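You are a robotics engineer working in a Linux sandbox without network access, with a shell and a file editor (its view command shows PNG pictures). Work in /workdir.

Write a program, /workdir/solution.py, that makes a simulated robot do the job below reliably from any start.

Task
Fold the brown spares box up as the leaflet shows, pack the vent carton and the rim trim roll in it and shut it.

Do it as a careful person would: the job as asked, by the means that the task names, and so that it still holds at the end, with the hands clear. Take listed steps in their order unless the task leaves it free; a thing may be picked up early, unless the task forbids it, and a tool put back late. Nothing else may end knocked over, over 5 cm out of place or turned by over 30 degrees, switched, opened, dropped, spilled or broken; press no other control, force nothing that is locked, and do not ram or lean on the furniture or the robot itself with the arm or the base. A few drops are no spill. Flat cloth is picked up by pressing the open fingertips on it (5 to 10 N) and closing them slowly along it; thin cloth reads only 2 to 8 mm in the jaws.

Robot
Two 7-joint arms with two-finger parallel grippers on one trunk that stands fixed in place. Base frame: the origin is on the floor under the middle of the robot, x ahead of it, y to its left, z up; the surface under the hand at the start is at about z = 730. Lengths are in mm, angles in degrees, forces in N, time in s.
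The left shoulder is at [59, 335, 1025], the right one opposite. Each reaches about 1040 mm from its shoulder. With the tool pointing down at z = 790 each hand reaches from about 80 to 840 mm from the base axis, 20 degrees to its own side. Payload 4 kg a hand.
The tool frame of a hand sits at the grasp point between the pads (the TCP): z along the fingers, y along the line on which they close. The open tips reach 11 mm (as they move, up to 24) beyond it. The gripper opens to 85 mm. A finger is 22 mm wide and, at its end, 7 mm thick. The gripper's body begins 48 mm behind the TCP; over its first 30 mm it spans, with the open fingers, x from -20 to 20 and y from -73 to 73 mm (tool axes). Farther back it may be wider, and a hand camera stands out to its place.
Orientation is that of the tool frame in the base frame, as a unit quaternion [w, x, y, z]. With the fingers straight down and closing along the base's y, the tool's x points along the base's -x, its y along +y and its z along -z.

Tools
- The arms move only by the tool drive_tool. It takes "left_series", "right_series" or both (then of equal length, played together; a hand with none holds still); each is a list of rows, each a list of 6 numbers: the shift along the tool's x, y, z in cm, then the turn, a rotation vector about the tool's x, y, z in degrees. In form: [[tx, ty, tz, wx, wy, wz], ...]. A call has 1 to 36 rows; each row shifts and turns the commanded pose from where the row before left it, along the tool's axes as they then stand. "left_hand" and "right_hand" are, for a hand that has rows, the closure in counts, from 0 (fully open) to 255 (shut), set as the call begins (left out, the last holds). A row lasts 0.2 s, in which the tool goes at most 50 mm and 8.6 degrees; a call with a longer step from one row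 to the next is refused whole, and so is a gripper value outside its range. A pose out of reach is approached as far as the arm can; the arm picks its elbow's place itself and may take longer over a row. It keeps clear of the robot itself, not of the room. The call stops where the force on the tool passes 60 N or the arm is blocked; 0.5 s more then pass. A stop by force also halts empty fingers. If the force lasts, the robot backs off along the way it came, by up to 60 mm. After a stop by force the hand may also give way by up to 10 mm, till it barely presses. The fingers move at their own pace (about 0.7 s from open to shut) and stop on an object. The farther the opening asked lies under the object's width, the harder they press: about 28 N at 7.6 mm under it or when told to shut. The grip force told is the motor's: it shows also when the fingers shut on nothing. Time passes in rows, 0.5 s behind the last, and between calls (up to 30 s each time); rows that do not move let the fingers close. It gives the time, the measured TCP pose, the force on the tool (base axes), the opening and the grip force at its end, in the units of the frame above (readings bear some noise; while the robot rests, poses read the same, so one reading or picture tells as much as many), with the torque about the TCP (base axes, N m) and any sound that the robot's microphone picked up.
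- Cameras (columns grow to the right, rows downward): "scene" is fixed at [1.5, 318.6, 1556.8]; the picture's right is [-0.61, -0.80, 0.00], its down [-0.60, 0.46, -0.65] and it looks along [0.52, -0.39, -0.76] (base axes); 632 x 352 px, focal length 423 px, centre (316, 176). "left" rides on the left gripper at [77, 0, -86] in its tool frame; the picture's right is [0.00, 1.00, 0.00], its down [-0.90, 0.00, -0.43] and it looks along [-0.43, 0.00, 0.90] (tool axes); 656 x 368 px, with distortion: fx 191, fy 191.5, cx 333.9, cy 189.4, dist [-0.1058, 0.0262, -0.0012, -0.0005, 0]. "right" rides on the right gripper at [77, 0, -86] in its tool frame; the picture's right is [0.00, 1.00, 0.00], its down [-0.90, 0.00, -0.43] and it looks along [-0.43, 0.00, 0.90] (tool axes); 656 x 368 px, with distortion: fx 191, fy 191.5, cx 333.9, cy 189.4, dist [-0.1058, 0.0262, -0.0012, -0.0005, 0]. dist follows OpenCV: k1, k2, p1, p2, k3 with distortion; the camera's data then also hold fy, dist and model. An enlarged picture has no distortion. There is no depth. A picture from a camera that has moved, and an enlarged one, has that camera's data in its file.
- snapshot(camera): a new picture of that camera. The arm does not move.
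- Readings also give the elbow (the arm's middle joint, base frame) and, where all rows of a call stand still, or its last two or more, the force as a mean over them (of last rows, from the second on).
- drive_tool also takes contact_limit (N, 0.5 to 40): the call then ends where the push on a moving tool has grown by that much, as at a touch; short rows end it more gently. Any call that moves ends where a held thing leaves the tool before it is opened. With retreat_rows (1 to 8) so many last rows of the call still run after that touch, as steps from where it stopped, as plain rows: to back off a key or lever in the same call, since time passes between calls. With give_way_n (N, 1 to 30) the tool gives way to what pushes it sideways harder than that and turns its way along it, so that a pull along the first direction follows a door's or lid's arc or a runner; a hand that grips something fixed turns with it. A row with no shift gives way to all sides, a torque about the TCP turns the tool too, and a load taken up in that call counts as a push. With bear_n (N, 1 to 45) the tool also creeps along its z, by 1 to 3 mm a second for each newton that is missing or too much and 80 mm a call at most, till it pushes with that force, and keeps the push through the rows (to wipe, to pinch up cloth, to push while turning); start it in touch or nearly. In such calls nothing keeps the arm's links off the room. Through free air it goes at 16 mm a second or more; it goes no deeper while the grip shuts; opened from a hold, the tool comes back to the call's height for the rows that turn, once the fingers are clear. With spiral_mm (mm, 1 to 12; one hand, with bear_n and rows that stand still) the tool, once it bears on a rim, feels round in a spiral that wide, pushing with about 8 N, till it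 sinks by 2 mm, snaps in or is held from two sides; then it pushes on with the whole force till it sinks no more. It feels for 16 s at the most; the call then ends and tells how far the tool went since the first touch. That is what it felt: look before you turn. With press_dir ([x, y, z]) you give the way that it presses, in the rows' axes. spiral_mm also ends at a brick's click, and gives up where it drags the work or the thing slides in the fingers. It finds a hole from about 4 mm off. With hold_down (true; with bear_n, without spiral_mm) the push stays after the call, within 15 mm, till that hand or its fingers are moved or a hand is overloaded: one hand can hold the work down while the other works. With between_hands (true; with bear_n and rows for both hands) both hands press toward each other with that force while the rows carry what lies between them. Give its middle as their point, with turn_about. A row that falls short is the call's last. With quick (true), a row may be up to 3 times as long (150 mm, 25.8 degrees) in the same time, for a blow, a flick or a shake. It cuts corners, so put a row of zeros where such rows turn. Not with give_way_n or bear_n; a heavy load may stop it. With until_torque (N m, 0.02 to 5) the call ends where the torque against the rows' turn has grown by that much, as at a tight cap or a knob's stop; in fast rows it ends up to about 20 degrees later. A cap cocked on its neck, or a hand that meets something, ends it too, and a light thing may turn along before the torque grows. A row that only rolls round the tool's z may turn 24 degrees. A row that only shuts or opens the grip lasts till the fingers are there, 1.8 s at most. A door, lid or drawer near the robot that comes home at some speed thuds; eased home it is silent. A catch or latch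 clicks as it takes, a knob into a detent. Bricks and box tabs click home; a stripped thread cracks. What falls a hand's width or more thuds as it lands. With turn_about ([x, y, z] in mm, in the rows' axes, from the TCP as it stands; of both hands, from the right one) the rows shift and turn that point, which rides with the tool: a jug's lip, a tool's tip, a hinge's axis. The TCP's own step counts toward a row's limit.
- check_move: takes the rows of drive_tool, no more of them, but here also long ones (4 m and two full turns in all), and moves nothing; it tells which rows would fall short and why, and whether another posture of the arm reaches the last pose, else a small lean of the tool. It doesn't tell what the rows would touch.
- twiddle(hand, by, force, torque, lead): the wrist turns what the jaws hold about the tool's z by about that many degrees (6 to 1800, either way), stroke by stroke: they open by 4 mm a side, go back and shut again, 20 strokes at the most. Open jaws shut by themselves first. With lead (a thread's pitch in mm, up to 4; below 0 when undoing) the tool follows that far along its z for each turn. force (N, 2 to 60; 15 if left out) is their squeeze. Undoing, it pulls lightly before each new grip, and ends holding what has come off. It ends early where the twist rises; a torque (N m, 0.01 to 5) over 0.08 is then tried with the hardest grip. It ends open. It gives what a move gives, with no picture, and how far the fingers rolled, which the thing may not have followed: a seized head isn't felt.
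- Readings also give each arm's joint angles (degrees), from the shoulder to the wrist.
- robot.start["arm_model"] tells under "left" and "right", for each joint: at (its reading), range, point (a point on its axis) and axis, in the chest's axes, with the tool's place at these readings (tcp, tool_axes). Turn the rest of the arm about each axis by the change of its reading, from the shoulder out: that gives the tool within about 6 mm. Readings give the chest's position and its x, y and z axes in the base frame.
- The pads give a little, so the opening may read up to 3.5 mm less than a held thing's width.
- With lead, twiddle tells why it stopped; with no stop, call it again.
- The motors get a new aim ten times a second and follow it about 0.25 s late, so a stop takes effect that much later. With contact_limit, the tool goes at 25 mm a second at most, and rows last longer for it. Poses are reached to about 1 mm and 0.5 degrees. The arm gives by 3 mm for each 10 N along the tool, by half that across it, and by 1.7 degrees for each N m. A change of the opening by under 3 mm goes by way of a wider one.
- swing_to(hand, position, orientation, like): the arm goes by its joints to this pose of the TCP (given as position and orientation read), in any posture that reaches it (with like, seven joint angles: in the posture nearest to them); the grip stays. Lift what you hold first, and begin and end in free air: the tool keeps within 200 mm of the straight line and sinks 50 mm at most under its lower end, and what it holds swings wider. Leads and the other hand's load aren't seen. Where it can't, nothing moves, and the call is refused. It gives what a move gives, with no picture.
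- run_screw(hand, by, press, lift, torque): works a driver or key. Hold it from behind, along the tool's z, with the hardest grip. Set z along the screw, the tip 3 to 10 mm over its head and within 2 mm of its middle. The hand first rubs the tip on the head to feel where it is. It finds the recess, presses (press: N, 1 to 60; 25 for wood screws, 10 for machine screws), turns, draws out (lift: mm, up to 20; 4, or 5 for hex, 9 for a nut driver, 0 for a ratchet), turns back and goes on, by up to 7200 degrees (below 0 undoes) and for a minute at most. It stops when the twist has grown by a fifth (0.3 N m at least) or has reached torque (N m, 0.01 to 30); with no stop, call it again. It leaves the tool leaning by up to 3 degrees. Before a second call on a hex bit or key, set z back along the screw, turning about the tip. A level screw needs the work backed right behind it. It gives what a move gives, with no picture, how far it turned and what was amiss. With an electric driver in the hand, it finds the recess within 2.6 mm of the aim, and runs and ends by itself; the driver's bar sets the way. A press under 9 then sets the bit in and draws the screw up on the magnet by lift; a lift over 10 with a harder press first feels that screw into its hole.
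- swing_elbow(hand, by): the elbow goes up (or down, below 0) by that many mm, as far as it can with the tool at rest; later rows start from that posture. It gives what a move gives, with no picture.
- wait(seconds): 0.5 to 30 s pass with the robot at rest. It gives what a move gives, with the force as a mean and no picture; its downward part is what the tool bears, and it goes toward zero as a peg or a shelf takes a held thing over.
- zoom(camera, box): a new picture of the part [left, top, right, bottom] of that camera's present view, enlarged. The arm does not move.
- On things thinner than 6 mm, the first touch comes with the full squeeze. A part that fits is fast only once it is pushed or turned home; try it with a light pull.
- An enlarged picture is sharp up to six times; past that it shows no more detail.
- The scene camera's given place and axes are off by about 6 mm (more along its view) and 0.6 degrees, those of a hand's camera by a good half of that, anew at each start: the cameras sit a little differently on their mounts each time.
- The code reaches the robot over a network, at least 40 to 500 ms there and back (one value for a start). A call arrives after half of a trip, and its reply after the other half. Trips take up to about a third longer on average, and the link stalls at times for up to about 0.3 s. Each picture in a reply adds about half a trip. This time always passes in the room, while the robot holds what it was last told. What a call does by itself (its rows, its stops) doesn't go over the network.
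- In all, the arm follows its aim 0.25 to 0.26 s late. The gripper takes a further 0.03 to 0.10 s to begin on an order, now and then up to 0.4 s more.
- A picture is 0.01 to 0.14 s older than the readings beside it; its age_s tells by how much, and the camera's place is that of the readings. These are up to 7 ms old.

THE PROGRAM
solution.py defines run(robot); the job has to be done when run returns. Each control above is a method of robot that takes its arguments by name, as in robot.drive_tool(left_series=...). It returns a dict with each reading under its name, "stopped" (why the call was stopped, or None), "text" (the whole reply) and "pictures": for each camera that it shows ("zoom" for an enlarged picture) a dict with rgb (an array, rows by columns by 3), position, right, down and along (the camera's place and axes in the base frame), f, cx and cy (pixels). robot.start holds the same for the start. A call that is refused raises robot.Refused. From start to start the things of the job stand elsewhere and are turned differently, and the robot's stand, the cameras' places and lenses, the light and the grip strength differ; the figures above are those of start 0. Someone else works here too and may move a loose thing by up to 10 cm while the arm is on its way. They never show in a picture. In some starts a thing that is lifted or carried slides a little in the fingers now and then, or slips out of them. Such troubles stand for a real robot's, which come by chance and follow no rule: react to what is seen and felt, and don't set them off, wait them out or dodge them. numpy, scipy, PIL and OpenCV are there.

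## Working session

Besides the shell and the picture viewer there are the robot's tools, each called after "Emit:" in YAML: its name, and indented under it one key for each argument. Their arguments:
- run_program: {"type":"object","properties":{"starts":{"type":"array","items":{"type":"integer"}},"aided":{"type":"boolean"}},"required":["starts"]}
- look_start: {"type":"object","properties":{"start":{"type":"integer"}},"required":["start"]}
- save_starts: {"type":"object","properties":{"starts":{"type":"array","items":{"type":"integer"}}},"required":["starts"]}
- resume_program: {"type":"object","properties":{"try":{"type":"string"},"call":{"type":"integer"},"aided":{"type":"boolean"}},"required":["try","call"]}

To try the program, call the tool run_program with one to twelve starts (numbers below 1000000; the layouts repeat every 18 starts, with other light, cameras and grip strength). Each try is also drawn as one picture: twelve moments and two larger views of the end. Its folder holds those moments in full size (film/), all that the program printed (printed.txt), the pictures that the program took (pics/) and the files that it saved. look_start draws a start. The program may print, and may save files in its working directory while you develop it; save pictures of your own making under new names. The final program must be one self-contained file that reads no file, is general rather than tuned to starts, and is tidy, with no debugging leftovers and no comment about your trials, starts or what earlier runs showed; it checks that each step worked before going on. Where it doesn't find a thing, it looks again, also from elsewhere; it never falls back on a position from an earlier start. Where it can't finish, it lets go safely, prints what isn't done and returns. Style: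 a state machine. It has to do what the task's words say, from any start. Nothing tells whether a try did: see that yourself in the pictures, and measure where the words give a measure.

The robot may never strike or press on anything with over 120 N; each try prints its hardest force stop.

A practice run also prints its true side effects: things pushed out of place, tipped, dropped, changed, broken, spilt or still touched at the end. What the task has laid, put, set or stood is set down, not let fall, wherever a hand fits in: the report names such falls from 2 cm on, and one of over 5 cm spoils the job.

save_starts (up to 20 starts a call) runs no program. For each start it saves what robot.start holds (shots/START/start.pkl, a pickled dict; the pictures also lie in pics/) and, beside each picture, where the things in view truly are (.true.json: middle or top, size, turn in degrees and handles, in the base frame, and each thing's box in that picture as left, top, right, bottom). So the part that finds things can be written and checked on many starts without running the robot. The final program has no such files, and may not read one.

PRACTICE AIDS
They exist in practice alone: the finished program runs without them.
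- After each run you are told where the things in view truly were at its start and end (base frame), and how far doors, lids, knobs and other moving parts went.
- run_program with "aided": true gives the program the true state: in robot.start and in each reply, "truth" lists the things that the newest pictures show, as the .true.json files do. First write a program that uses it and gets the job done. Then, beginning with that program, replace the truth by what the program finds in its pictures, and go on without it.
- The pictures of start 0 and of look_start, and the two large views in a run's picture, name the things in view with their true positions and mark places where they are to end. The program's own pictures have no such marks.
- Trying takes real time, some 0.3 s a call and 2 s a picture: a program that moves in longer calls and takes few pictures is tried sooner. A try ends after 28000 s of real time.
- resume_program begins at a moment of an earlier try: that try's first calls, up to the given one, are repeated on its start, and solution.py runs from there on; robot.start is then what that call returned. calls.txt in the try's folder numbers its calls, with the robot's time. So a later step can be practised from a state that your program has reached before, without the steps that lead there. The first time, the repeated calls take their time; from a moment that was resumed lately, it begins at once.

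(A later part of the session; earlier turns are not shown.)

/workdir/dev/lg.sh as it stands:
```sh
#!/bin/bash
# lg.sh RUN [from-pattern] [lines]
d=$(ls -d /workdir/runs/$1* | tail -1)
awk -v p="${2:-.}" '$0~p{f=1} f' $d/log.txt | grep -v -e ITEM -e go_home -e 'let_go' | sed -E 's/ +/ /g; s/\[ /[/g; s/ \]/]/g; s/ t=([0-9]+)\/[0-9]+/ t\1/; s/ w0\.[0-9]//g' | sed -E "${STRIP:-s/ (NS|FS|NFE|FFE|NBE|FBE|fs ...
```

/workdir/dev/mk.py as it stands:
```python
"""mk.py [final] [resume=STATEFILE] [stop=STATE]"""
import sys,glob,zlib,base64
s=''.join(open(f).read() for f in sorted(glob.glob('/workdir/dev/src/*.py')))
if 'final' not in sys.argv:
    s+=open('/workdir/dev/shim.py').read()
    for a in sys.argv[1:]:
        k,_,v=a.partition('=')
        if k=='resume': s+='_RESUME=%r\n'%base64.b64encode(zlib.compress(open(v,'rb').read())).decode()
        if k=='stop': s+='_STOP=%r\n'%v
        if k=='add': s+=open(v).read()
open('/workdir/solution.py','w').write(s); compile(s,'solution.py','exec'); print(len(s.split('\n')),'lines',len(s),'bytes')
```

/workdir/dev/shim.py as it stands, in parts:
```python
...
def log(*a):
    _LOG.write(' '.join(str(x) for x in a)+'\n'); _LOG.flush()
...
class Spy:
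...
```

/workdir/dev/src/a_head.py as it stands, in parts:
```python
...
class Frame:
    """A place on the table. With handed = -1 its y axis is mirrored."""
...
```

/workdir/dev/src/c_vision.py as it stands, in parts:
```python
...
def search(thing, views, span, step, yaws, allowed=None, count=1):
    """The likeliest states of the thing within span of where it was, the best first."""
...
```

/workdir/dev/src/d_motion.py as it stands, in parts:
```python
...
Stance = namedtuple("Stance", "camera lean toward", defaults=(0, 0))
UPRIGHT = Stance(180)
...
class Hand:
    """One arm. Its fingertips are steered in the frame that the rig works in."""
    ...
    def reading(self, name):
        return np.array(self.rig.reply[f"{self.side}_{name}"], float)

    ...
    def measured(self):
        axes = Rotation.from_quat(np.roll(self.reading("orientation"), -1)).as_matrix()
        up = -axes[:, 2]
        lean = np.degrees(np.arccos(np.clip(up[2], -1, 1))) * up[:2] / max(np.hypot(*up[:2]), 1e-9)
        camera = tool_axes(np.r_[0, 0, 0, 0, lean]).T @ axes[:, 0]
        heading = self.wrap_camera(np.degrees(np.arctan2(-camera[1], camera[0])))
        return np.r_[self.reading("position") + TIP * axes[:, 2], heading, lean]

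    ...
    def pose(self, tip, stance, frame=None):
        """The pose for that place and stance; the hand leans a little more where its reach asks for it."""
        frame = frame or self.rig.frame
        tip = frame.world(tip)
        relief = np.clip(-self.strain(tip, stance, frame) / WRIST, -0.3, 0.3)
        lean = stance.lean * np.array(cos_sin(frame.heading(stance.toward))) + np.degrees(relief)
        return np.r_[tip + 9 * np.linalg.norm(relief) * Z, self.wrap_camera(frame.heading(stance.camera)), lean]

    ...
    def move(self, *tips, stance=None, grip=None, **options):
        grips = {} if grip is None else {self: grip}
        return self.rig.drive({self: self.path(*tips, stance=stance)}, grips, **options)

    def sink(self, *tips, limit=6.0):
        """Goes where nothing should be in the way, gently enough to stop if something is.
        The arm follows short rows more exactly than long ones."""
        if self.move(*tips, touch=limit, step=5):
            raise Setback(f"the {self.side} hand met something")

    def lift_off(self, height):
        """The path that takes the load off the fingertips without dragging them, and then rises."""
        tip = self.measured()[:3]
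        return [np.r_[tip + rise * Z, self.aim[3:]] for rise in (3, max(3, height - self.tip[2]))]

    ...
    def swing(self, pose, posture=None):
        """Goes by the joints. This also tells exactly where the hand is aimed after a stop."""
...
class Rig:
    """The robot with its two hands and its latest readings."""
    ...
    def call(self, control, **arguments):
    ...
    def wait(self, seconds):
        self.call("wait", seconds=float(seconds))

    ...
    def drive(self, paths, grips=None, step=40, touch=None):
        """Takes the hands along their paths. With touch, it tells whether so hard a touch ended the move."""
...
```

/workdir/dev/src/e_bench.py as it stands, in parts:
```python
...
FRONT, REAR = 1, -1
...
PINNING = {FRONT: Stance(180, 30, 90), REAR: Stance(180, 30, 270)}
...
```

Emit:
run_program:
  starts: [0]
  aided: true

```text
start 0: the program ran to its end; ended at 456 s after 251 calls; force stops 0; side effects: none; picture: runs/036_start0/film.png
truly, at the start (base frame, mm): brown spares box middle [526.0, -147.0, 731.0], turned -162.0 degrees; vent carton middle [483.0, 134.0, 744.0], turned -38.0 degrees; brown spares box inside top [527.0, -148.0, 733.0], turned -162.0 degrees; rim trim roll middle [363.0, 76.0, 740.0], turned 39.0 degrees; brown spares box back wall middle [558.0, -246.0, 731.0], turned to -0.0 degrees (shut 90.0, open 0.0); brown spares box right back ear middle [445.0, -282.0, 731.0], turned to 0.0 degrees (shut 90.0, open 0.0); brown spares box right side middle [413.0, -183.0, 731.0], turned to 0.0 degrees (shut 90.0, open 0.0); brown spares box lid middle [589.0, -340.0, 731.0], turned to 0.0 degrees (shut 90.0, open 0.0); brown spares box right lid wing middle [486.0, -376.0, 731.0], turned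 to 0.0 degrees (shut 90.0, open 0.0); brown spares box front wall middle [494.0, -47.0, 731.0], turned to -0.0 degrees (shut 90.0, open 0.0); brown spares box left back ear middle [671.0, -209.0, 731.0], turned to 0.0 degrees (shut 90.0, open 0.0); brown spares box left side middle [640.0, -110.0, 731.0], turned to 0.0 degrees (shut 90.0, open 0.0); brown spares box right front ear middle [380.0, -82.0, 731.0], turned to -0.0 degrees (shut 90.0, open 0.0); brown spares box wall top middle [486.0, -23.0, 731.0], turned to -0.0 degrees (shut 90.0, open 0.0); brown spares box left lid wing middle [694.0, -309.0, 731.0], turned to 0.0 degrees (shut 90.0, open 0.0); brown spares box inner wall middle [479.0, 1.0, 731.0], turned to 0.0 degrees (shut 90.0, open 0.0)
truly, at the end (base frame, mm): brown spares box middle [467.0, -157.0, 731.0], turned -179.0 degrees; vent carton middle [483.0, 134.0, 744.0], turned -38.0 degrees; brown spares box inside top [467.0, -158.0, 733.0], turned -179.0 degrees; rim trim roll middle [363.0, 76.0, 740.0], turned 39.0 degrees; brown spares box left back ear middle [539.0, -235.0, 755.0], turned to 87.4 degrees (shut 90.0, open 0.0); brown spares box right back ear middle [395.0, -238.0, 755.0], turned to 85.1 degrees (shut 90.0, open 0.0); brown spares box back wall middle [468.0, -261.0, 732.0], turned to 0.1 degrees (shut 90.0, open 0.0); brown spares box inner wall middle [465.0, -29.0, 769.0], turned to 59.9 degrees (shut 90.0, open 0.0); brown spares box left side middle [564.0, -155.0, 754.0], turned to 87.7 degrees (shut 90.0, open 0.0); brown spares box right side middle [369.0, -158.0, 754.0], turned to 86.5 degrees (shut 90.0, open 0.0); brown spares box wall top middle [465.0, -29.0, 745.0], turned to 22.7 degrees (shut 90.0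, open 0.0); brown spares box lid middle [469.0, -360.0, 732.0], turned to -0.1 degrees (shut 90.0, open 0.0); brown spares box left front ear middle [535.0, -77.0, 755.0], turned to 88.1 degrees (shut 90.0, open 0.0); brown spares box front wall middle [465.0, -53.0, 737.0], turned to 15.2 degrees (shut 90.0, open 0.0); brown spares box right front ear middle [396.0, -77.0, 756.0], turned to 85.5 degrees (shut 90.0, open 0.0); brown spares box left lid wing middle [578.0, -361.0, 732.0], turned to 0.2 degrees (shut 90.0, open 0.0)
truly, parts that move: brown spares box back wall turns from 90 (shut) to 0 (open) degrees: -0 at the start, -0 to 0.5 on the way, 0.1 at the end; brown spares box right back ear turns from 90 (shut) to 0 (open) degrees: 0 at the start, -27.9 to 165.6 on the way, 85.1 at the end; brown spares box right side turns from 90 (shut) to 0 (open) degrees: 0 at the start, 0 to 146.4 on the way, 86.5 at the end; brown spares box lid turns from 90 (shut) to 0 (open) degrees: 0 at the start, -0.5 to 0 on the way, -0.1 at the end; brown spares box right lid wing turns from 90 (shut) to 0 (open) degrees: 0 at the start, 0 to 0.5 on the way, 0.4 at the end; brown spares box front wall turns from 90 (shut) to 0 (open) degrees: -0 at the start, -0.1 to 92 on the way, 15.2 at the end; brown spares box left back ear turns from 90 (shut) to 0 (open) degrees: 0 at the start, -35.9 to 168.1 on the way, 87.4 at the end; brown spares box left side turns from 90 (shut) to 0 (open) degrees: 0 at the start, 0 to 148.4 on the way, 87.7 at the end
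fold the far side: the things are not where the work needs them
roll the front wall: the front wall does not stay up
roll the front wall: the front wall does not stay up
roll the front wall: the front wall does not stay up
roll the front wall: the box has moved
roll the front wall: the front wall does not stay up
Not done: roll the front wall, lock the front wall, fold the far wing, fold the near wing, fold the flap, raise the back wall, pack the vent carton, pack the rim trim roll, shut the lid
```

```bash
cd /workdir; dev/lg.sh 036 '== .* arrange' 16; echo ...; dev/lg.sh 036 '== .* roll the front' 50
```

```text
== [26] t39 arrange | box [526.0, -146.0, 731.0] -162.0 0 | est (526.4,-146.8,729.6) 18.0 
 [31] t44 LOOK q=0.96 est (526.5,-147.0,729.6) 18.0 | box [526.0, -146.0, 731.0] -162.0 0 
 PLACE [470. -160. 729.6] 1
 [32] t47 drag_box l [2.2 -1.8 96.5] e[2.2 -1.8 3.5] F[0.6 0.6 0.3] r [-1.3 -246.8 93.6] e[-1.3 -1.8 0.6] F[-0.8 0.1 -0.5] 
 [33] t52 drag_box l [-0.1 -1.4 16.4] e[-0.1 -1.4 4.4] F[0.1 0.5 -0.5] r [-0.2 -245.1 11.6] e[-0.2 -0.1 -0.4] F[-0.3 0.5 -0.7] 
 [34] t53 drag_box l [-1. 0.4 3.] e[0.4 -2.4 9.8] F[-0.8 3.1 8.2] r [-1. -244.3 2.9] e[1.5 -0.1 7.5] F[-3.2 0.1 12.2] 
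 [36] t53 LOOK q=0.92 est (526.2,-146.8,729.6) 17.9 | box [526.0, -146.0, 731.0] -162.0 0 
 [37] t58 drag_box l [-65.2 7.4 3.2] e[1.9 -1.3 10.3] F[1.8 0.6 8.1] r [-132.7 -227.4 2.8] e[8.9 -1.2 8.5] F[7.1 -1.7 17.4] 
 [39] t58 LOOK q=0.76 est (469.1,-158.8,729.6) 6.2 | box [470.0, -158.0, 731.0] -174.0 0 
 [40] t60 drag_box l [-7.4 -0.7 3.2] e[-0.6 -2.3 8.9] F[-1.6 0.6 7.7] r [-51.8 -240. 3.] e[7.9 -0.2 7.] F[5.9 -0.6 14.2] 
 [42] t60 LOOK q=0.84 est (467.1,-159.7,729.6) 3.3 | box [468.0, -159.0, 731.0] -177.0 0 
 [43] t62 drag_box l [-0.3 -0.3 3.3] e[-0.7 -2.7 8.7] F[-2.8 1.4 8.] r [-49.7 -238.4 3.] e[7.3 -0.3 6.4] F[5. -1.4 12.6] 
 [45] t62 LOOK q=0.80 est (468.5,-159.4,729.6) 1.8 | box [469.0, -159.0, 731.0] -178.0 0 
 [46] t64 drag_box l [-0.4 -1.4 3.2] e[-0.5 -2.2 8.7] F[-2.9 1. 9.] r [-51.1 -239. 3.1] e[7.6 -0.8 6.4] F[5.1 -2.7 14.5] 
 [47] t65 drag_box l [-0.4 -0. 85.7] e[-0.1 1.4 5.7] F[0.1 0.1 -0.3] r [-52.1 -238.6 79.9] e[-1. 0.4 -0.1] F[-0.3 -0.1 0.] 
 [50] t67 LOOK q=0.97 est (469.3,-160.3,729.6) 1.1 | box [469.0, -160.0, 732.0] -179.0 0 
...
== [129] t252 roll the front wall | box [468.0, -161.0, 731.0] -179.0 0 | est (468.1,-161.3,729.6) 1.0
 [132] t254 LOOK q=0.97 est (467.6,-161.7,729.6) 0.9 | box [468.0, -161.0, 731.0] -179.0 0 
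 [133] t256 pin r [0.3 -43.1 73.2] e[0.3 1.9 0.2] F[0.2 -0.3 -0.1] l [22.6 182.7 211.] e[2.6 -2.3 1.] F[-0.1 0. -0.5]
 [134] t260 pin r [-0.2 -44.2 10.9] e[-0.2 0.8 -1.1] F[-0.4 1. -0.3]
 [135] t261 pin r [0.1 -44.7 3.6] e[4.7 -0.5 14.1] F[-3. -5.1 33.9]
 [136] t261 LOOK q=0.96 est (468.1,-161.2,729.6) 0.9 | box [468.0, -161.0, 731.0] -179.0 0 
 [137] t263 set_against_edge l [-0.5 187. 71.6] e[-0.5 -3. 1.6] F[0.1 -0. 0.3]
 [138] t266 set_against_edge l [-0.9 186.7 6.5] e[-0.9 -3.3 0.5] F[-0.3 0.9 -0.3]
 [139] t268 set_against_edge l [-0.6 181.4 0.5] e[0.5 8.8 0.6] F[-1.1 14.8 3.1]
 [140] t270 raise_front_wall l [-0.6 164.2 35.7] e[1.5 5.7 4.5] F[-0.4 12.7 8.7] WT=19 IW=32
 [141] t271 raise_front_wall l [-0.3 194. 2.] e[-0.3 -4. 1.] F[0.5 -0.2 0.6] WT=4 IW=11
 [142] t273 raise_front_wall l [-0.6 187.9 1.1] e[-0.6 9.3 -0.4] F[-3. 16.2 4.1] WT=4 IW=11
 [143] t278 raise_front_wall l [0.2 84. 74.6] e[0.4 -3.2 3.5] F[-1. 1. 3.] FW=71 WT=20 IW=38
 [144] t282 raise_front_wall l [0.3 50.3 61.1] e[0.3 -3.3 5.1] F[0.8 1. 4.5] FW=92 WT=30 IW=44
 [145] t283 pinch_front_wall l [-0.8 71.2 59.3] e[-0.8 -4.3 3.3] F[0.7 0.8 4.1] w45.3 FW=92 WT=31 IW=43
 [146] t287 pinch_front_wall l [-0.5 61.8 16.1] e[-0.5 -5.7 8.1] F[-1.7 -0.4 8.2] w50.1 FW=89 WT=39 IW=96
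 [147] t288 pinch_front_wall l [-0.6 64.3 15.3] e[-0.6 -1.7 8.8] F[-3.1 7.3 12.6] w44.5 FW=90 WT=40 IW=106
 [148] t289 pinch_front_wall l [-0.3 67.5 15.9] e[-0.3 -2.5 9.4] F[-6. 5.3 13.3] w36.7 FW=89 WT=45 IW=110
 [149] t290 pinch_front_wall l [0.6 73.2 13.4] e[0.6 -0.8 6.9] F[-1.7 4.8 7.4] w20.5 FW=90 WT=47 IW=114
 [150] t292 pinch_front_wall l [0.9 74.9 10.6] e[0.9 -2.1 4.1] F[0.1 3.3 3.5] w16.5 FW=90 WT=47 IW=121
 [151] t293 pinch_front_wall l [0.8 77.2 10.2] e[0.8 -1.8 3.7] F[0. 2.6 2.7] w11.2 FW=91 WT=54 IW=122
 [152] t294 pinch_front_wall l [0.7 78.7 9.8] e[0.7 -0.3 3.3] F[-0.2 3.1 2.8] w9.4 FW=91 WT=58 IW=121
 [153] t296 pinch_front_wall l [0.7 78.7 9.7] e[0.7 -0.3 3.2] F[-0.8 2. 3.1] w9.4 FW=91 WT=59 IW=121
 [154] t297 pinch_front_wall l [-1.1 74.2 9.1] e[-1.1 -3.8 2.1] F[-0.7 -2.5 -0.2] w40.7 FW=87 WT=43 IW=104
 [155] t300 pinch_front_wall l [-0.6 75.9 99.9] e[-0.6 -2.1 -0.1] F[0.7 -0. -0.4] w40.2 FW=52 WT=30 IW=70
 [156] t301 inspect l [23. 183.5 210.5] e[3.6 -1. 0.5] F[-0.1 -0.2 0.8] w40.2 FW=52 WT=30 IW=70
 [157] t301 LOOK q=0.97 est (468.3,-161.0,729.6) 0.9 fw=50 wt=59 iw=31 | box [468.0, -160.0, 731.0] -179.0 0 FW=52 WT=30 IW=70
!! SETBACK [157] t301 Setback the front wall does not stay up
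== [157] t301 recover | FW=52 WT=30 IW=70 box [468.0, -160.0, 731.0] -179.0 0 | est (468.3,-161.0,729.6) 0.9 fw=50 wt=59 iw=31
== [159] t306 roll the front wall | FW=52 WT=30 IW=70 box [468.0, -160.0, 731.0] -179.0 0 | est (468.3,-161.0,729.6) 0.9 fw=50 wt=59 iw=31
 [162] t309 LOOK q=0.96 est (467.7,-160.4,729.6) 0.9 fw=50 wt=59 iw=31 | box [468.0, -160.0, 731.0] -179.0 0 
 [163] t311 pin r [-1. -40.8 69.7] e[-1. 4.2 -3.3] F[0.6 -0. 0.4] l [19.7 181.9 211.5] e[-0.3 -3.1 1.5] F[-0.3 0.2 0.6] FW=52 WT=30 IW=70
 [164] t314 pin r [2. -44. 11.1] e[2. 1. -0.9] F[-0.6 -0.3 0.3] FW=52 WT=30 IW=70
 [165] t316 pin r [1. -43.7 3.5] e[5.6 0.7 14.1] F[1.7 -4.6 32.7] FW=52 WT=30 IW=70
 [166] t316 LOOK q=0.98 est (468.3,-160.7,729.6) 1.0 fw=50 wt=59 iw=31 | box [468.0, -160.0, 731.0] -179.0 0 
 [167] t317 inspect l [18.9 182.2 211.8] e[-0.7 -3.1 1.8] F[0.3 0.1 0.4] FW=52 WT=30 IW=70
 [168] t317 LOOK q=0.97 est (468.3,-160.8,729.6) 1.0 fw=49 wt=59 iw=31 | box [468.0, -160.0, 731.0] -179.0 0 FW=52 WT=30 IW=70
 [169] t319 push_front_wall l [0.9 111.2 124.3] e[0.9 -3.5 3.2] F[-0.6 -0.2 -0.2] FW=52 WT=30 IW=70
 [170] t323 push_front_wall l [-0.1 112.1 58.9] e[-0.1 -2.5 1.8] F[-0.2 1.4 0.] FW=52 WT=30 IW=70
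 [171] t326 push_front_wall l [0.1 51.7 59.1] e[0.1 -1.8 3.1] F[0.3 -0.2 0.3] FW=52 WT=30 IW=70
 [172] t328 pinch_front_wall l [0.3 73. 58.8] e[0.3 -2.5 2.8] F[-0.1 0.8 1.8] w45.0 FW=29 WT=26 IW=66
 [173] t332 pinch_front_wall l [0.6 64.2 10.5] e[0.6 -3.3 2.5] F[-0.3 -1.4 2.5] w45.4 WT=43 IW=122
 [174] t333 pinch_front_wall l [0.8 63. 9.9] e[0.8 -3. 3.4] F[-1.3 -1.7 2.2] w36.6 FW=8 WT=46 IW=124
 [175] t334 pinch_front_wall l [0.8 67.6 9.7] e[0.8 -2.4 3.2] F[1.9 -0.7 1.6] w28.4 FW=10 WT=46 IW=126
 [176] t335 pinch_front_wall l [-0.4 71. 8.7] e[-0.4 -3. 2.2] F[0.9 -1.7 1.3] w20.0 FW=11 WT=47 IW=127
 [177] t336 pinch_front_wall l [-0.3 73.7 9.3] e[-0.3 -3.3 2.8] F[-1.1 -0.1 2.3] w13.8 FW=10 WT=47 IW=126
 [178] t337 pinch_front_wall l [-0.2 75.5 9.1] e[-0.2 -3.5 2.6] F[-0.4 -1.5 2.7] w7.7 FW=12 WT=47 IW=127
 [179] t338 pinch_front_wall l [0.3 76.9 8.9] e[0.3 -2.1 2.4] F[0.1 0.6 1.7] FW=17 WT=47 IW=126
 [180] t340 pinch_front_wall l [0.2 76.8 9.] e[0.2 -2.2 2.5] F[0.9 1.1 2.3] FW=17 WT=47 IW=126
 [181] t341 pinch_front_wall l [-0.8 74.9 10.1] e[-0.8 -3.1 3.1] F[-0.1 -1.9 3.6] w41.4 WT=38 IW=125
```

```bash
cd /workdir; cat > dev/err.py <<'E'
import re,sys,glob,numpy as np
d=sorted(glob.glob(f'/workdir/runs/{sys.argv[1]}*'))[-1]
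for side in sys.argv[2]:
    out=[]
    for l in open(d+'/log.txt'):
        m=re.search(r'\[(\d+)\] t=\S+ (\w+).* %s \[([^\]]*)\] e\[([^\]]*)\] F\[([^\]]*)\]'%side,l)
        if m:
            p,e,F=[np.array(x.split(),float) for x in m.groups()[2:]]
            if np.linalg.norm(F)<1.8: out.append(f"{m[1]}:{m[2][:5]}({e[0]:.0f},{e[1]:.0f},{e[2]:.0f})")
    print(side,' '.join(out))
E
python3 dev/err.py 036 lr; python3 dev/err.py 034 l; head -30 runs/036_start0/calls.txt | cut -c1-200
```

```text
l 1:surve(-0,0,2) 6:go_ho(2,-0,1) 9:feel_(1,-1,2) 14:calib(2,1,2) 17:calib(3,-0,4) 20:calib(1,0,3) 23:go_ho(1,-0,4) 27:let_g(1,-1,3) 29:go_ho(1,1,4) 32:drag_(2,-2,4) 33:drag_(-0,-1,4) 47:drag_(-0,1,6) 48:go_ho(-0,2,2) 53:pin(-2,-1,3) 54:pin(0,-2,3) 69:unpin(-2,-1,3) 70:go_ho(-0,-2,2) 73:pin(1,-4,5) 74:pin(1,-1,4) 89:unpin(0,-2,4) 90:go_ho(-2,-4,2) 93:pin(-0,-2,4) 94:pin(1,-3,4) 109:unpin(1,-5,1) 110:go_ho(-1,-1,4) 113:pin(1,-2,3) 117:fold_(2,-3,4) 118:fold_(-0,-4,2) 119:fold_(0,-1,2) 120:fold_(2,-5,1) 121:inspe(3,-4,4) 123:fold_(-2,-5,-2) 124:fold_(0,-5,1) 125:fold_(1,-2,1) 126:fold_(-0,-5,2) 127:inspe(0,-3,2) 130:go_ho(2,-2,1) 133:pin(3,-2,1) 137:set_a(-0,-3,2) 138:set_a(-1,-3,0) 141:raise(-0,-4,1) 155:pinch(-1,-2,-0) 156:inspe(4,-1,0) 158:let_g(1,-2,0) 160:go_ho(0,-4,1) 163:pin(-0,-3,2) 167:inspe(-1,-3,2) 169:push_(1,-4,3) 170:push_(-0,-2,2) 171:push_(0,-2,3) 182:pinch(-1,-2,3) 183:inspe(-2,-1,3) 185:let_g(0,-5,2) 187:go_ho(-1,1,2) 190:pin(0,1,-0) 194:inspe(0,-0,1) 196:push_(-3,-2,1) 197:push_(-0,-3,3) 198:push_(-1,-3,3) 199:pinch(-1,-3,2) 200:pinch(-1,-3,4) 202:pinch(1,-2,3) 203:pinch(-0,-1,4) 204:pinch(0,-1,2) 205:pinch(0,-2,3) 206:pinch(-0,-3,3) 207:pinch(-0,-3,3) 208:pinch(0,-3,3) 209:pinch(-2,-3,2) 210:inspe(-2,-2,3) 212:let_g(-0,-3,1) 214:go_ho(0,-2,2) 217:pin(-0,-4,2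) 221:let_g(3,-4,2) 223:go_ho(-1,-3,3) 228:pin(0,-2,2) 232:inspe(-0,-2,3) 234:push_(2,-5,2) 235:push_(-0,-4,3) 236:push_(-1,-2,4) 237:pinch(0,-3,4) 238:pinch(1,-3,3) 239:pinch(0,-3,4) 240:pinch(0,-3,3) 241:pinch(0,-3,4) 242:pinch(-0,-3,4) 243:pinch(0,-3,4) 244:pinch(-0,-3,3) 245:pinch(-0,-3,3) 246:pinch(0,-3,3) 247:pinch(2,-2,4) 248:inspe(2,-2,3) 250:let_g(-0,-3,5)
r 1:surve(2,-0,0) 6:go_ho(1,2,0) 9:feel_(2,-2,1) 10:feel_(0,0,0) 12:feel_(-3,-1,0) 14:calib(-6,2,-2) 17:calib(-4,-0,-0) 20:calib(-4,1,-0) 23:go_ho(-4,0,1) 28:let_g(-0,0,0) 29:go_ho(-1,1,1) 32:drag_(-1,-2,1) 33:drag_(-0,-0,-0) 47:drag_(-1,0,-0) 48:go_ho(-0,1,0) 53:pin(0,0,-0) 57:set_a(0,-3,-3) 58:set_a(-1,0,1) 61:fold_(-1,1,-1) 66:fold_(0,-2,0) 67:inspe(2,-0,-0) 70:go_ho(1,1,-1) 73:pin(2,2,-2) 77:set_a(-3,0,-3) 78:set_a(-1,0,-1) 86:fold_(-0,0,-0) 87:inspe(2,-3,4) 90:go_ho(1,-2,0) 93:pin(1,-0,0) 97:fold_(-0,-2,-1) 98:fold_(-0,-1,0) 99:fold_(1,1,1) 100:fold_(0,-3,0) 101:inspe(-2,0,-4) 103:fold_(-1,-1,0) 104:fold_(1,-0,-0) 105:fold_(2,-0,-0) 106:fold_(0,2,-2) 107:inspe(-2,-0,-0) 110:go_ho(-1,-1,-1) 113:pin(-0,-0,-2) 114:pin(1,-0,-1) 129:unpin(1,0,0) 130:go_ho(3,0,1) 133:pin(0,2,0) 134:pin(-0,1,-1) 159:let_g(0,1,1) 160:go_ho(0,1,-0) 163:pin(-1,4,-3) 164:pin(2,1,-1) 186:let_g(0,3,1) 187:go_ho(1,3,-0) 190:pin(0,2,-1) 191:pin(0,3,-1) 213:let_g(2,3,-2) 214:go_ho(1,2,-3) 217:pin(4,2,1) 218:pin(2,3,-0) 222:let_g(1,1,-1) 223:go_ho(2,2,-1) 228:pin(2,4,-2) 229:pin(1,4,-0) 251:let_g(0,6,-1)
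l 1:surve(0,0,2) 6:go_ho(1,-2,-0) 9:feel_(1,-0,2) 14:calib(2,1,2) 17:calib(3,-0,4) 20:calib(1,-0,4) 23:go_ho(0,-0,3) 27:let_g(1,-0,3) 29:go_ho(0,1,3) 32:drag_(2,-2,2) 33:drag_(3,-2,3) 38:drag_(1,1,5) 39:go_ho(2,0,3) 42:drag_(0,-3,4) 43:drag_(0,-1,6) 48:drag_(-1,1,5) 49:go_ho(2,-2,4) 54:pin(0,1,3) 55:pin(1,0,2) 70:unpin(4,-2,4) 71:go_ho(-3,-2,5) 74:pin(2,-0,2) 75:pin(0,-1,2) 90:unpin(3,-2,3) 91:go_ho(1,-1,2) 94:pin(1,-4,6) 95:pin(-1,0,5) 110:unpin(2,-2,2) 111:go_ho(3,-0,4) 118:fold_(1,2,3) 119:fold_(3,-2,2) 120:fold_(0,-1,2) 121:fold_(5,-1,5) 122:inspe(6,-0,3) 124:fold_(4,-2,5) 125:fold_(3,-2,2) 126:fold_(1,-3,3) 127:fold_(-1,-2,5) 128:inspe(0,2,4) 131:go_ho(0,0,5) 134:pin(2,1,4) 138:set_a(-2,2,4) 139:set_a(1,-1,2) 140:set_a(1,-2,3) 141:let_g(-1,-1,4) 143:go_ho(2,0,6) 146:pin(1,-2,6) 150:inspe(0,-1,5) 152:set_a(0,-3,-1) 153:set_a(3,-1,-1) 156:let_g(4,-2,2) 157:go_ho(2,0,2) 160:pin(2,1,4) 164:inspe(1,1,3) 166:set_a(0,0,0) 167:let_g(1,1,-4) 169:go_ho(3,4,-5) 173:pin(1,1,1) 177:inspe(0,0,1) 179:set_a(1,-2,-0) 180:set_a(1,0,0) 183:raise(-0,1,-1) 193:pinch(-1,-0,1) 196:pinch(0,1,1) 197:pinch(-0,1,-1) 198:inspe(-0,3,-0) 201:go_ho(1,2,-1) 204:pin(1,-0,0) 208:lock_(1,-0,4) 209:lock_(0,-1,2) 211:lock_(-1,-0,-2) 213:go_ho(1,-1,2) 216:pin(3,-0,2) 217:pin(3,-2,3) 220:let_g(-1,-1,-2) 221:go_ho(-1,0,-6) 225:pin(-0,-2,1) 226:pin(-0,0,2) 229:let_g(-2,-1,-5) 230:go_ho(-2,-2,-0) 234:pin(-1,-0,-3) 235:pin(-2,1,-1) 238:let_g(0,1,-2) 239:go_ho(0,0,0) 241:let_g(-1,1,2)
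1 2.1 s drive_tool
2 3.5 s swing_to
3 4.9 s swing_to
4 5.1 s snapshot
5 5.4 s snapshot
6 12.1 s drive_tool
7 12.2 s snapshot
8 12.5 s snapshot
9 15.5 s drive_tool
10 18.1 s drive_tool
11 18.9 s drive_tool
12 21.0 s drive_tool
13 21.1 s snapshot
14 23.1 s drive_tool
15 23.2 s snapshot
16 23.5 s snapshot
17 27.0 s drive_tool
18 27.1 s snapshot
19 27.4 s snapshot
20 30.8 s drive_tool
21 30.9 s snapshot
22 31.2 s snapshot
23 38.3 s drive_tool
24 39.2 s swing_to
25 39.8 s snapshot
26 40.0 s snapshot
27 41.4 s drive_tool
28 42.7 s drive_tool
29 43.6 s drive_tool
30 43.8 s snapshot
```

```bash
cd /workdir; cat > dev/x1.py <<'E'
def run(robot):
    spy=Spy(robot); rig=Rig(spy); h=rig.left; rig.frame=Frame(465,-161,730,3); np.set_printoptions(precision=2)
    for hh in rig.hands: hh.swing(hh.pose((0,160+hh.outward*200,390),UPRIGHT),Hand.POSTURE)
    rig.right.move((20,-250,230),grip=0)
    def rep(t):
        p=h.aimed_tip; E=[]
        for k in range(3):
            h.move(p+(0,4,0),p+(0,-4,0),p,step=4); E.append(h.measured()-h.aim)
        log(t,'t=%.0f'%spy.t,'e',np.mean(E,0),'sd',np.std(E,0)[:3],'J',h.reading('joint angles').round())
    rep('survey')
    h.move((20,130,230),grip=0); rep('home')
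    h.move((-20,70,180),stance=Stance(270)); rep('roll90')
    h.move((-60,110,200),stance=Stance(360)); rep('roll180')
    h.move((20,130,230),stance=UPRIGHT); rep('home')
    h.swing(h.aim); rep('swung')
    for k in range(3):
        h.move((-62,20,100),stance=PINNING[FRONT]); rep('lean')
        h.move((20,130,230),stance=UPRIGHT); rep('home')
    h.swing(h.aim); rep('swung')
    for k in range(3):
        h.move((0,190,70),(100,100,70),(-100,100,70),(20,130,230)); rep('loop')
    h.swing(h.aim); rep('swung')
    for k in range(3):
        h.move((0,20,70)); h.sink((0,20,12)); h.move((0,20,-15),step=7); rig.drive({h:h.lift_off(90)},step=20); h.move((20,130,230)); rep('press')
    h.swing(h.aim); rep('swung')
E
python3 dev/mk.py add=dev/x1.py
```

```text
1540 lines 76798 bytes
```

Emit:
run_program:
  starts: [0]
  aided: true

```text
start 0: the program ran to its end; ended at 177 s after 98 calls; force stops 0; side effects: none; picture: runs/037_start0/film.png
truly, at the start (base frame, mm): brown spares box middle [526.0, -147.0, 731.0], turned -162.0 degrees; vent carton middle [483.0, 134.0, 744.0], turned -38.0 degrees; brown spares box inside top [527.0, -148.0, 733.0], turned -162.0 degrees; rim trim roll middle [363.0, 76.0, 740.0], turned 39.0 degrees; brown spares box back wall middle [558.0, -246.0, 731.0], turned to -0.0 degrees (shut 90.0, open 0.0); brown spares box right back ear middle [445.0, -282.0, 731.0], turned to 0.0 degrees (shut 90.0, open 0.0); brown spares box right side middle [413.0, -183.0, 731.0], turned to 0.0 degrees (shut 90.0, open 0.0); brown spares box lid middle [589.0, -340.0, 731.0], turned to 0.0 degrees (shut 90.0, open 0.0); brown spares box right lid wing middle [486.0, -376.0, 731.0], turned to 0.0 degrees (shut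 90.0, open 0.0); brown spares box front wall middle [494.0, -47.0, 731.0], turned to -0.0 degrees (shut 90.0, open 0.0); brown spares box left back ear middle [671.0, -209.0, 731.0], turned to 0.0 degrees (shut 90.0, open 0.0); brown spares box left side middle [640.0, -110.0, 731.0], turned to 0.0 degrees (shut 90.0, open 0.0); brown spares box right front ear middle [380.0, -82.0, 731.0], turned to -0.0 degrees (shut 90.0, open 0.0); brown spares box wall top middle [486.0, -23.0, 731.0], turned to -0.0 degrees (shut 90.0, open 0.0); brown spares box left lid wing middle [694.0, -309.0, 731.0], turned to 0.0 degrees (shut 90.0, open 0.0); brown spares box inner wall middle [479.0, 1.0, 731.0], turned to 0.0 degrees (shut 90.0, open 0.0)
truly, at the end (base frame, mm): brown spares box middle [527.0, -149.0, 731.0], turned -162.0 degrees; vent carton middle [483.0, 134.0, 744.0], turned -38.0 degrees; brown spares box inside top [528.0, -150.0, 733.0], turned -162.0 degrees; rim trim roll middle [363.0, 76.0, 740.0], turned 39.0 degrees; brown spares box wall top middle [487.0, -25.0, 732.0], turned to -0.0 degrees (shut 90.0, open 0.0); brown spares box front wall middle [495.0, -49.0, 732.0], turned to 0.0 degrees (shut 90.0, open 0.0); brown spares box inner wall middle [480.0, 0.0, 732.0], turned to -0.0 degrees (shut 90.0, open 0.0); brown spares box right lid wing middle [487.0, -378.0, 732.0], turned to 0.0 degrees (shut 90.0, open 0.0); brown spares box right front ear middle [381.0, -84.0, 732.0], turned to 0.0 degrees (shut 90.0, open 0.0); brown spares box lid middle [590.0, -342.0, 732.0], turned to -0.0 degrees (shut 90.0, open 0.0); brown spares box lid flap middle [619.0, -432.0, 731.0], turned to 0.0 degrees (shut 90.0, open 0.0); brown spares box left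 front ear middle [608.0, -10.0, 732.0], turned to -0.0 degrees (shut 90.0, open 0.0); brown spares box right back ear middle [446.0, -284.0, 732.0], turned to 0.0 degrees (shut 90.0, open 0.0); brown spares box right side middle [414.0, -185.0, 732.0], turned to 0.0 degrees (shut 90.0, open 0.0); brown spares box back wall middle [560.0, -248.0, 732.0], turned to 0.0 degrees (shut 90.0, open 0.0); brown spares box left side middle [641.0, -112.0, 732.0], turned to 0.0 degrees (shut 90.0, open 0.0)
truly, parts that move: brown spares box back wall turns from 90 (shut) to 0 (open) degrees: -0 at the start, -0 to -0 on the way, 0 at the end; brown spares box right back ear turns from 90 (shut) to 0 (open) degrees: 0 at the start, 0 to 0 on the way, 0 at the end; brown spares box right side turns from 90 (shut) to 0 (open) degrees: 0 at the start, 0 to 0 on the way, 0 at the end; brown spares box lid turns from 90 (shut) to 0 (open) degrees: 0 at the start, 0 to 0 on the way, -0 at the end; brown spares box right lid wing turns from 90 (shut) to 0 (open) degrees: 0 at the start, 0 to 0 on the way, 0 at the end; brown spares box front wall turns from 90 (shut) to 0 (open) degrees: -0 at the start, -0 to -0 on the way, 0 at the end; brown spares box left back ear turns from 90 (shut) to 0 (open) degrees: 0 at the start, 0 to 0.1 on the way, 0.1 at the end; brown spares box left side turns from 90 (shut) to 0 (open) degrees: 0 at the start, 0 to 0 on the way, 0 at the end
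```

```bash
cd /workdir; d=$(ls -d runs/*|tail -1); sed -E 's/ +/ /g' $d/log.txt | cut -c1-150
```

```text
survey t=11 e [-0.21 0.89 -0.03 -0.02 -0.11 -0. ] sd [0.24 0.36 0.09] J [-20. 22. -60. 72. 19. 96. 141.]
home t=17 e [-0.2 0.29 -0.53 0.09 0.23 -0.07] sd [0.17 0.59 0.53] J [ 18. 44. -49. 66. 32. 83. 115.]
roll90 t=25 e [-0.3 0.48 0.7 0.08 0. 0. ] sd [0.21 0.29 0.71] J [ 34. 43. -27. 68. 19. 73. 26.]
roll180 t=32 e [-0.54 0.75 0.23 -0.14 -0.05 0.34] sd [0.14 0.22 0.12] J [ 44. 32. -6. 81. 3. 67. -54.]
home t=43 e [ 0.06 0.15 0.8 0.06 0. -0.11] sd [0.5 0.12 0.37] J [ 18. 44. -48. 66. 32. 82. 115.]
swung t=48 e [ 0.13 -0.49 0.1 0.09 0. -0.11] sd [0.29 0.48 0.24] J [ 18. 44. -48. 66. 32. 82. 115.]
lean t=54 e [-0.35 0.35 0.1 0.2 -0.31 -0.07] sd [0.46 0.32 0.38] J [ 9. 52. -58. 102. 55. 27. 87.]
home t=60 e [-0.3 -0.08 -0.33 -0.02 0.07 0.35] sd [0.45 0.25 0.54] J [ 20. 42. -42. 67. 27. 81. 118.]
lean t=68 e [ 0.46 -1.3 0.07 0.08 -0. -0.2 ] sd [0.6 0.5 0.14] J [ 10. 51. -54. 102. 48. 25. 92.]
home t=74 e [-0.21 -0.41 -0.97 -0.14 0.11 0.35] sd [0.45 0.33 0.12] J [ 22. 41. -38. 67. 24. 80. 120.]
lean t=80 e [ 0.44 0.66 -0.17 -0.11 -0.03 -0.09] sd [0.58 0.21 0.7 ] J [ 10. 51. -55. 102. 50. 26. 92.]
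home t=86 e [ 0.6 -0.52 -0.37 0.09 -0. 0.11] sd [0.37 0.16 1.13] J [ 22. 41. -38. 66. 24. 80. 120.]
swung t=92 e [-0.02 -0.3 -0.6 0.09 0.04 0.08] sd [0.39 0.44 0.28] J [ 22. 41. -38. 66. 24. 80. 120.]
loop t=101 e [ 0.4 0.02 -0.67 0.09 0.07 0.12] sd [0.39 0.59 0.49] J [ 22. 41. -38. 66. 24. 80. 120.]
loop t=110 e [ 0.85 -0.17 0.33 0.06 0.04 0.08] sd [0.19 0.92 0.31] J [ 22. 41. -38. 66. 24. 80. 120.]
loop t=119 e [-0.45 -0.85 -0.23 0.09 0.04 0.12] sd [0.83 0.62 0.62] J [ 22. 41. -38. 66. 24. 80. 120.]
swung t=124 e [ 0.43 0.85 -0.47 0.09 -0. 0.11] sd [0.59 0.49 0.26] J [ 22. 41. -38. 67. 24. 80. 120.]
press t=140 e [-0.43 -1.12 0.5 0.09 -0. 0.11] sd [0.41 0.71 0.64] J [ 22. 41. -38. 66. 24. 80. 120.]
press t=156 e [ 0.05 -1.17 1.37 0.09 0.04 0.08] sd [0.96 0.27 0.45] J [ 22. 41. -38. 67. 24. 80. 120.]
press t=172 e [ 0.02 -0.05 2.1 0.06 0.04 0.04] sd [0.32 0.23 0.22] J [ 22. 41. -38. 66. 24. 80. 120.]
swung t=177 e [-0.13 -0.62 0.23 0.06 0.07 0.12] sd [0.61 0.43 0.69] J [ 22. 41. -38. 66. 24. 80. 120.]
```

```bash
cd /workdir; cat > dev/x1.py <<'E'
def run(robot):
    spy=Spy(robot); rig=Rig(spy); h=rig.left; r=rig.right; rig.frame=Frame(465,-161,730,3); np.set_printoptions(precision=2)
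    for hh in rig.hands: hh.swing(hh.pose((0,160+hh.outward*200,390),UPRIGHT),Hand.POSTURE)
    rig.right.move((60,-200,230),grip=0)
    def rep(t):
        e0=(h.measured()-h.aim)[:3]; p=h.aimed_tip; E=[]
        for k in range(2):
            h.move(p+(0,4,0),p+(0,-4,0),p+(0,4,0),p,step=4); E.append(h.measured()-h.aim)
        log(t,'t=%.0f'%spy.t,'before',e0,'e',np.mean(E,0)[:3])
    H=(20,130,230); h.move(H,grip=0); rep('home')
    for k in range(3):
        h.move((0,190,70),H); r.move((60,-200,200+10*k)); rep('idle')
    h.swing(h.aim); rep('swung')
    for k in range(2):
        h.move((0,190,70),H); r.move((60,-200,20)); r.move((60,-200,-10),touch=4); r.move((60,-200,100)); rep('other stopped')
    h.swing(h.aim); rep('swung')
    for k in range(3):
        h.move((0,190,70),H); h.sink((20,130,210)); h.move(H); rep('sink')
    h.swing(h.aim); rep('swung')
    for k in range(3):
        h.move((0,190,70),H); rig.wait(.5); rig.call('snapshot',camera='left'); rep('wait')
    h.swing(h.aim); rep('swung')
    h.move((0,20,70)); h.move((0,20,10),(0,20,-15),step=7); log('press',h.force,h.tip); r.swing(r.aim); log('other swung',h.force,h.tip); r.move((60,-200,120)); log(h.force,h.tip)
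    rig.drive({h:h.lift_off(90)},step=20); rep('lifted')
E
python3 dev/mk.py add=dev/x1.py
```

```text
1539 lines 76897 bytes
```

Emit:
run_program:
  starts: [0]
  aided: true

```text
start 0: the program ran to its end; ended at 141 s after 79 calls; force stops 0; side effects: none; picture: runs/038_start0/film.png
truly, at the start (base frame, mm): brown spares box middle [526.0, -147.0, 731.0], turned -162.0 degrees; vent carton middle [483.0, 134.0, 744.0], turned -38.0 degrees; brown spares box inside top [527.0, -148.0, 733.0], turned -162.0 degrees; rim trim roll middle [363.0, 76.0, 740.0], turned 39.0 degrees; brown spares box back wall middle [558.0, -246.0, 731.0], turned to -0.0 degrees (shut 90.0, open 0.0); brown spares box right back ear middle [445.0, -282.0, 731.0], turned to 0.0 degrees (shut 90.0, open 0.0); brown spares box right side middle [413.0, -183.0, 731.0], turned to 0.0 degrees (shut 90.0, open 0.0); brown spares box lid middle [589.0, -340.0, 731.0], turned to 0.0 degrees (shut 90.0, open 0.0); brown spares box right lid wing middle [486.0, -376.0, 731.0], turned to 0.0 degrees (shut 90.0, open 0.0); brown spares box front wall middle [494.0, -47.0, 731.0], turned to -0.0 degrees (shut 90.0, open 0.0); brown spares box left back ear middle [671.0, -209.0, 731.0], turned to 0.0 degrees (shut 90.0, open 0.0); brown spares box left side middle [640.0, -110.0, 731.0], turned to 0.0 degrees (shut 90.0, open 0.0); brown spares box right front ear middle [380.0, -82.0, 731.0], turned to -0.0 degrees (shut 90.0, open 0.0); brown spares box wall top middle [486.0, -23.0, 731.0], turned to -0.0 degrees (shut 90.0, open 0.0); brown spares box left lid wing middle [694.0, -309.0, 731.0], turned to 0.0 degrees (shut 90.0, open 0.0); brown spares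 box inner wall middle [479.0, 1.0, 731.0], turned to 0.0 degrees (shut 90.0, open 0.0)
truly, at the end (base frame, mm): brown spares box middle [527.0, -147.0, 731.0], turned -162.0 degrees; vent carton middle [483.0, 134.0, 744.0], turned -38.0 degrees; brown spares box inside top [527.0, -149.0, 733.0], turned -162.0 degrees; rim trim roll middle [363.0, 76.0, 740.0], turned 39.0 degrees; brown spares box right side middle [413.0, -184.0, 732.0], turned to 0.1 degrees (shut 90.0, open 0.0); brown spares box front wall middle [495.0, -48.0, 732.0], turned to 0.0 degrees (shut 90.0, open 0.0); brown spares box right lid wing middle [486.0, -377.0, 732.0], turned to 0.1 degrees (shut 90.0, open 0.0); brown spares box lid middle [589.0, -341.0, 732.0], turned to -0.0 degrees (shut 90.0, open 0.0); brown spares box right front ear middle [381.0, -82.0, 732.0], turned to 0.0 degrees (shut 90.0, open 0.0); brown spares box wall top middle [487.0, -23.0, 732.0], turned to 0.0 degrees (shut 90.0, open 0.0); brown spares box lid flap middle [618.0, -431.0, 732.0], turned to 0.0 degrees (shut 90.0, open 0.0); brown spares box back wall middle [559.0, -246.0, 732.0], turned to 0.0 degrees (shut 90.0, open 0.0); brown spares box right back ear middle [446.0, -282.0, 732.0], turned to 0.0 degrees (shut 90.0, open 0.0); brown spares box inner wall middle [479.0, 1.0, 732.0], turned to 0.0 degrees (shut 90.0, open 0.0); brown spares box left side middle [640.0, -110.0, 732.0], turned to 0.0 degrees (shut 90.0, open 0.0); brown spares box left lid wing middle [694.0, -310.0, 732.0], turned to 0.0 degrees (shut 90.0, open 0.0)
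truly, parts that move: brown spares box back wall turns from 90 (shut) to 0 (open) degrees: -0 at the start, -0 to 0.1 on the way, 0 at the end; brown spares box right back ear turns from 90 (shut) to 0 (open) degrees: 0 at the start, 0 to 0 on the way, 0 at the end; brown spares box right side turns from 90 (shut) to 0 (open) degrees: 0 at the start, 0 to 0.1 on the way, 0.1 at the end; brown spares box lid turns from 90 (shut) to 0 (open) degrees: 0 at the start, -0.1 to 0 on the way, -0 at the end; brown spares box right lid wing turns from 90 (shut) to 0 (open) degrees: 0 at the start, 0 to 0.1 on the way, 0.1 at the end; brown spares box front wall turns from 90 (shut) to 0 (open) degrees: -0 at the start, -0 to -0 on the way, 0 at the end; brown spares box left back ear turns from 90 (shut) to 0 (open) degrees: 0 at the start, 0 to 0 on the way, -0 at the end; brown spares box left side turns from 90 (shut) to 0 (open) degrees: 0 at the start, 0 to 0 on the way, 0 at the end
```

```bash
cd /workdir; d=$(ls -d runs/*|tail -1); sed -E 's/ +/ /g' $d/log.txt | cut -c1-150
```

```text
home t=13 before [1.24 2.43 2. ] e [0.13 1.03 0.35]
idle t=21 before [ 1.68 0.18 -2.5 ] e [ 1.03 0.66 -0.95]
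idle t=28 before [-1.92 -3.22 -2.4 ] e [-0.22 0.38 -1. ]
idle t=35 before [ 2.18 -0.02 -1.6 ] e [0.28 0.83 0.15]
swung t=41 before [0.18 0.38 0. ] e [0.18 0.41 0.6 ]
 TEXT stopped in row 1 (right hand): the force on the tool changed by as much as was asked; the commanded pose now lies on the row's line, as far alon
other stopped t=53 before [ 0.08 -1.12 0.7 ] e [ 0.63 -1.69 0.4 ]
 TEXT stopped in row 1 (right hand): the force on the tool changed by as much as was asked; the commanded pose now lies on the row's line, as far alon
other stopped t=63 before [-1.02 1.08 1. ] e [-0.87 1.18 0.3 ]
swung t=68 before [0.63 0.53 0.4 ] e [ 1.08 1.03 -0.5 ]
sink t=76 before [ 0.28 1.48 -0.7 ] e [-0.44 0.28 -0.9 ]
sink t=85 before [ 0.18 -1.32 0.5 ] e [-0.04 0.73 -0.35]
sink t=94 before [2.08 0.08 0.1 ] e [0.13 0.33 0.25]
swung t=99 before [0.78 0.33 0.2 ] e [ 0.58 0.03 -0.25]
wait t=107 before [-1.02 -1.32 -0.7 ] e [0.41 0.61 0.05]
wait t=114 before [ 0.88 -0.12 -0.8 ] e [ 0.88 0.63 -0.55]
wait t=122 before [-0.82 -0.32 -1.6 ] e [ 0.66 -0.02 0.25]
swung t=127 before [ 0.78 0.08 -0.3 ] e [ 0.18 0.33 -0.1 ]
press [-6.48 8.25 26.6 ] [ 0.96 19.38 2.5 ]
other swung [-5.67 8.31 26.6 ] [ 1.01 19.33 2.5 ]
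[-5.8 7.71 26.4 ] [ 1.11 19.23 2.5 ]
lifted t=141 before [-0.35 0.44 -0.4 ] e [ 0.75 0.17 -0.15]
```

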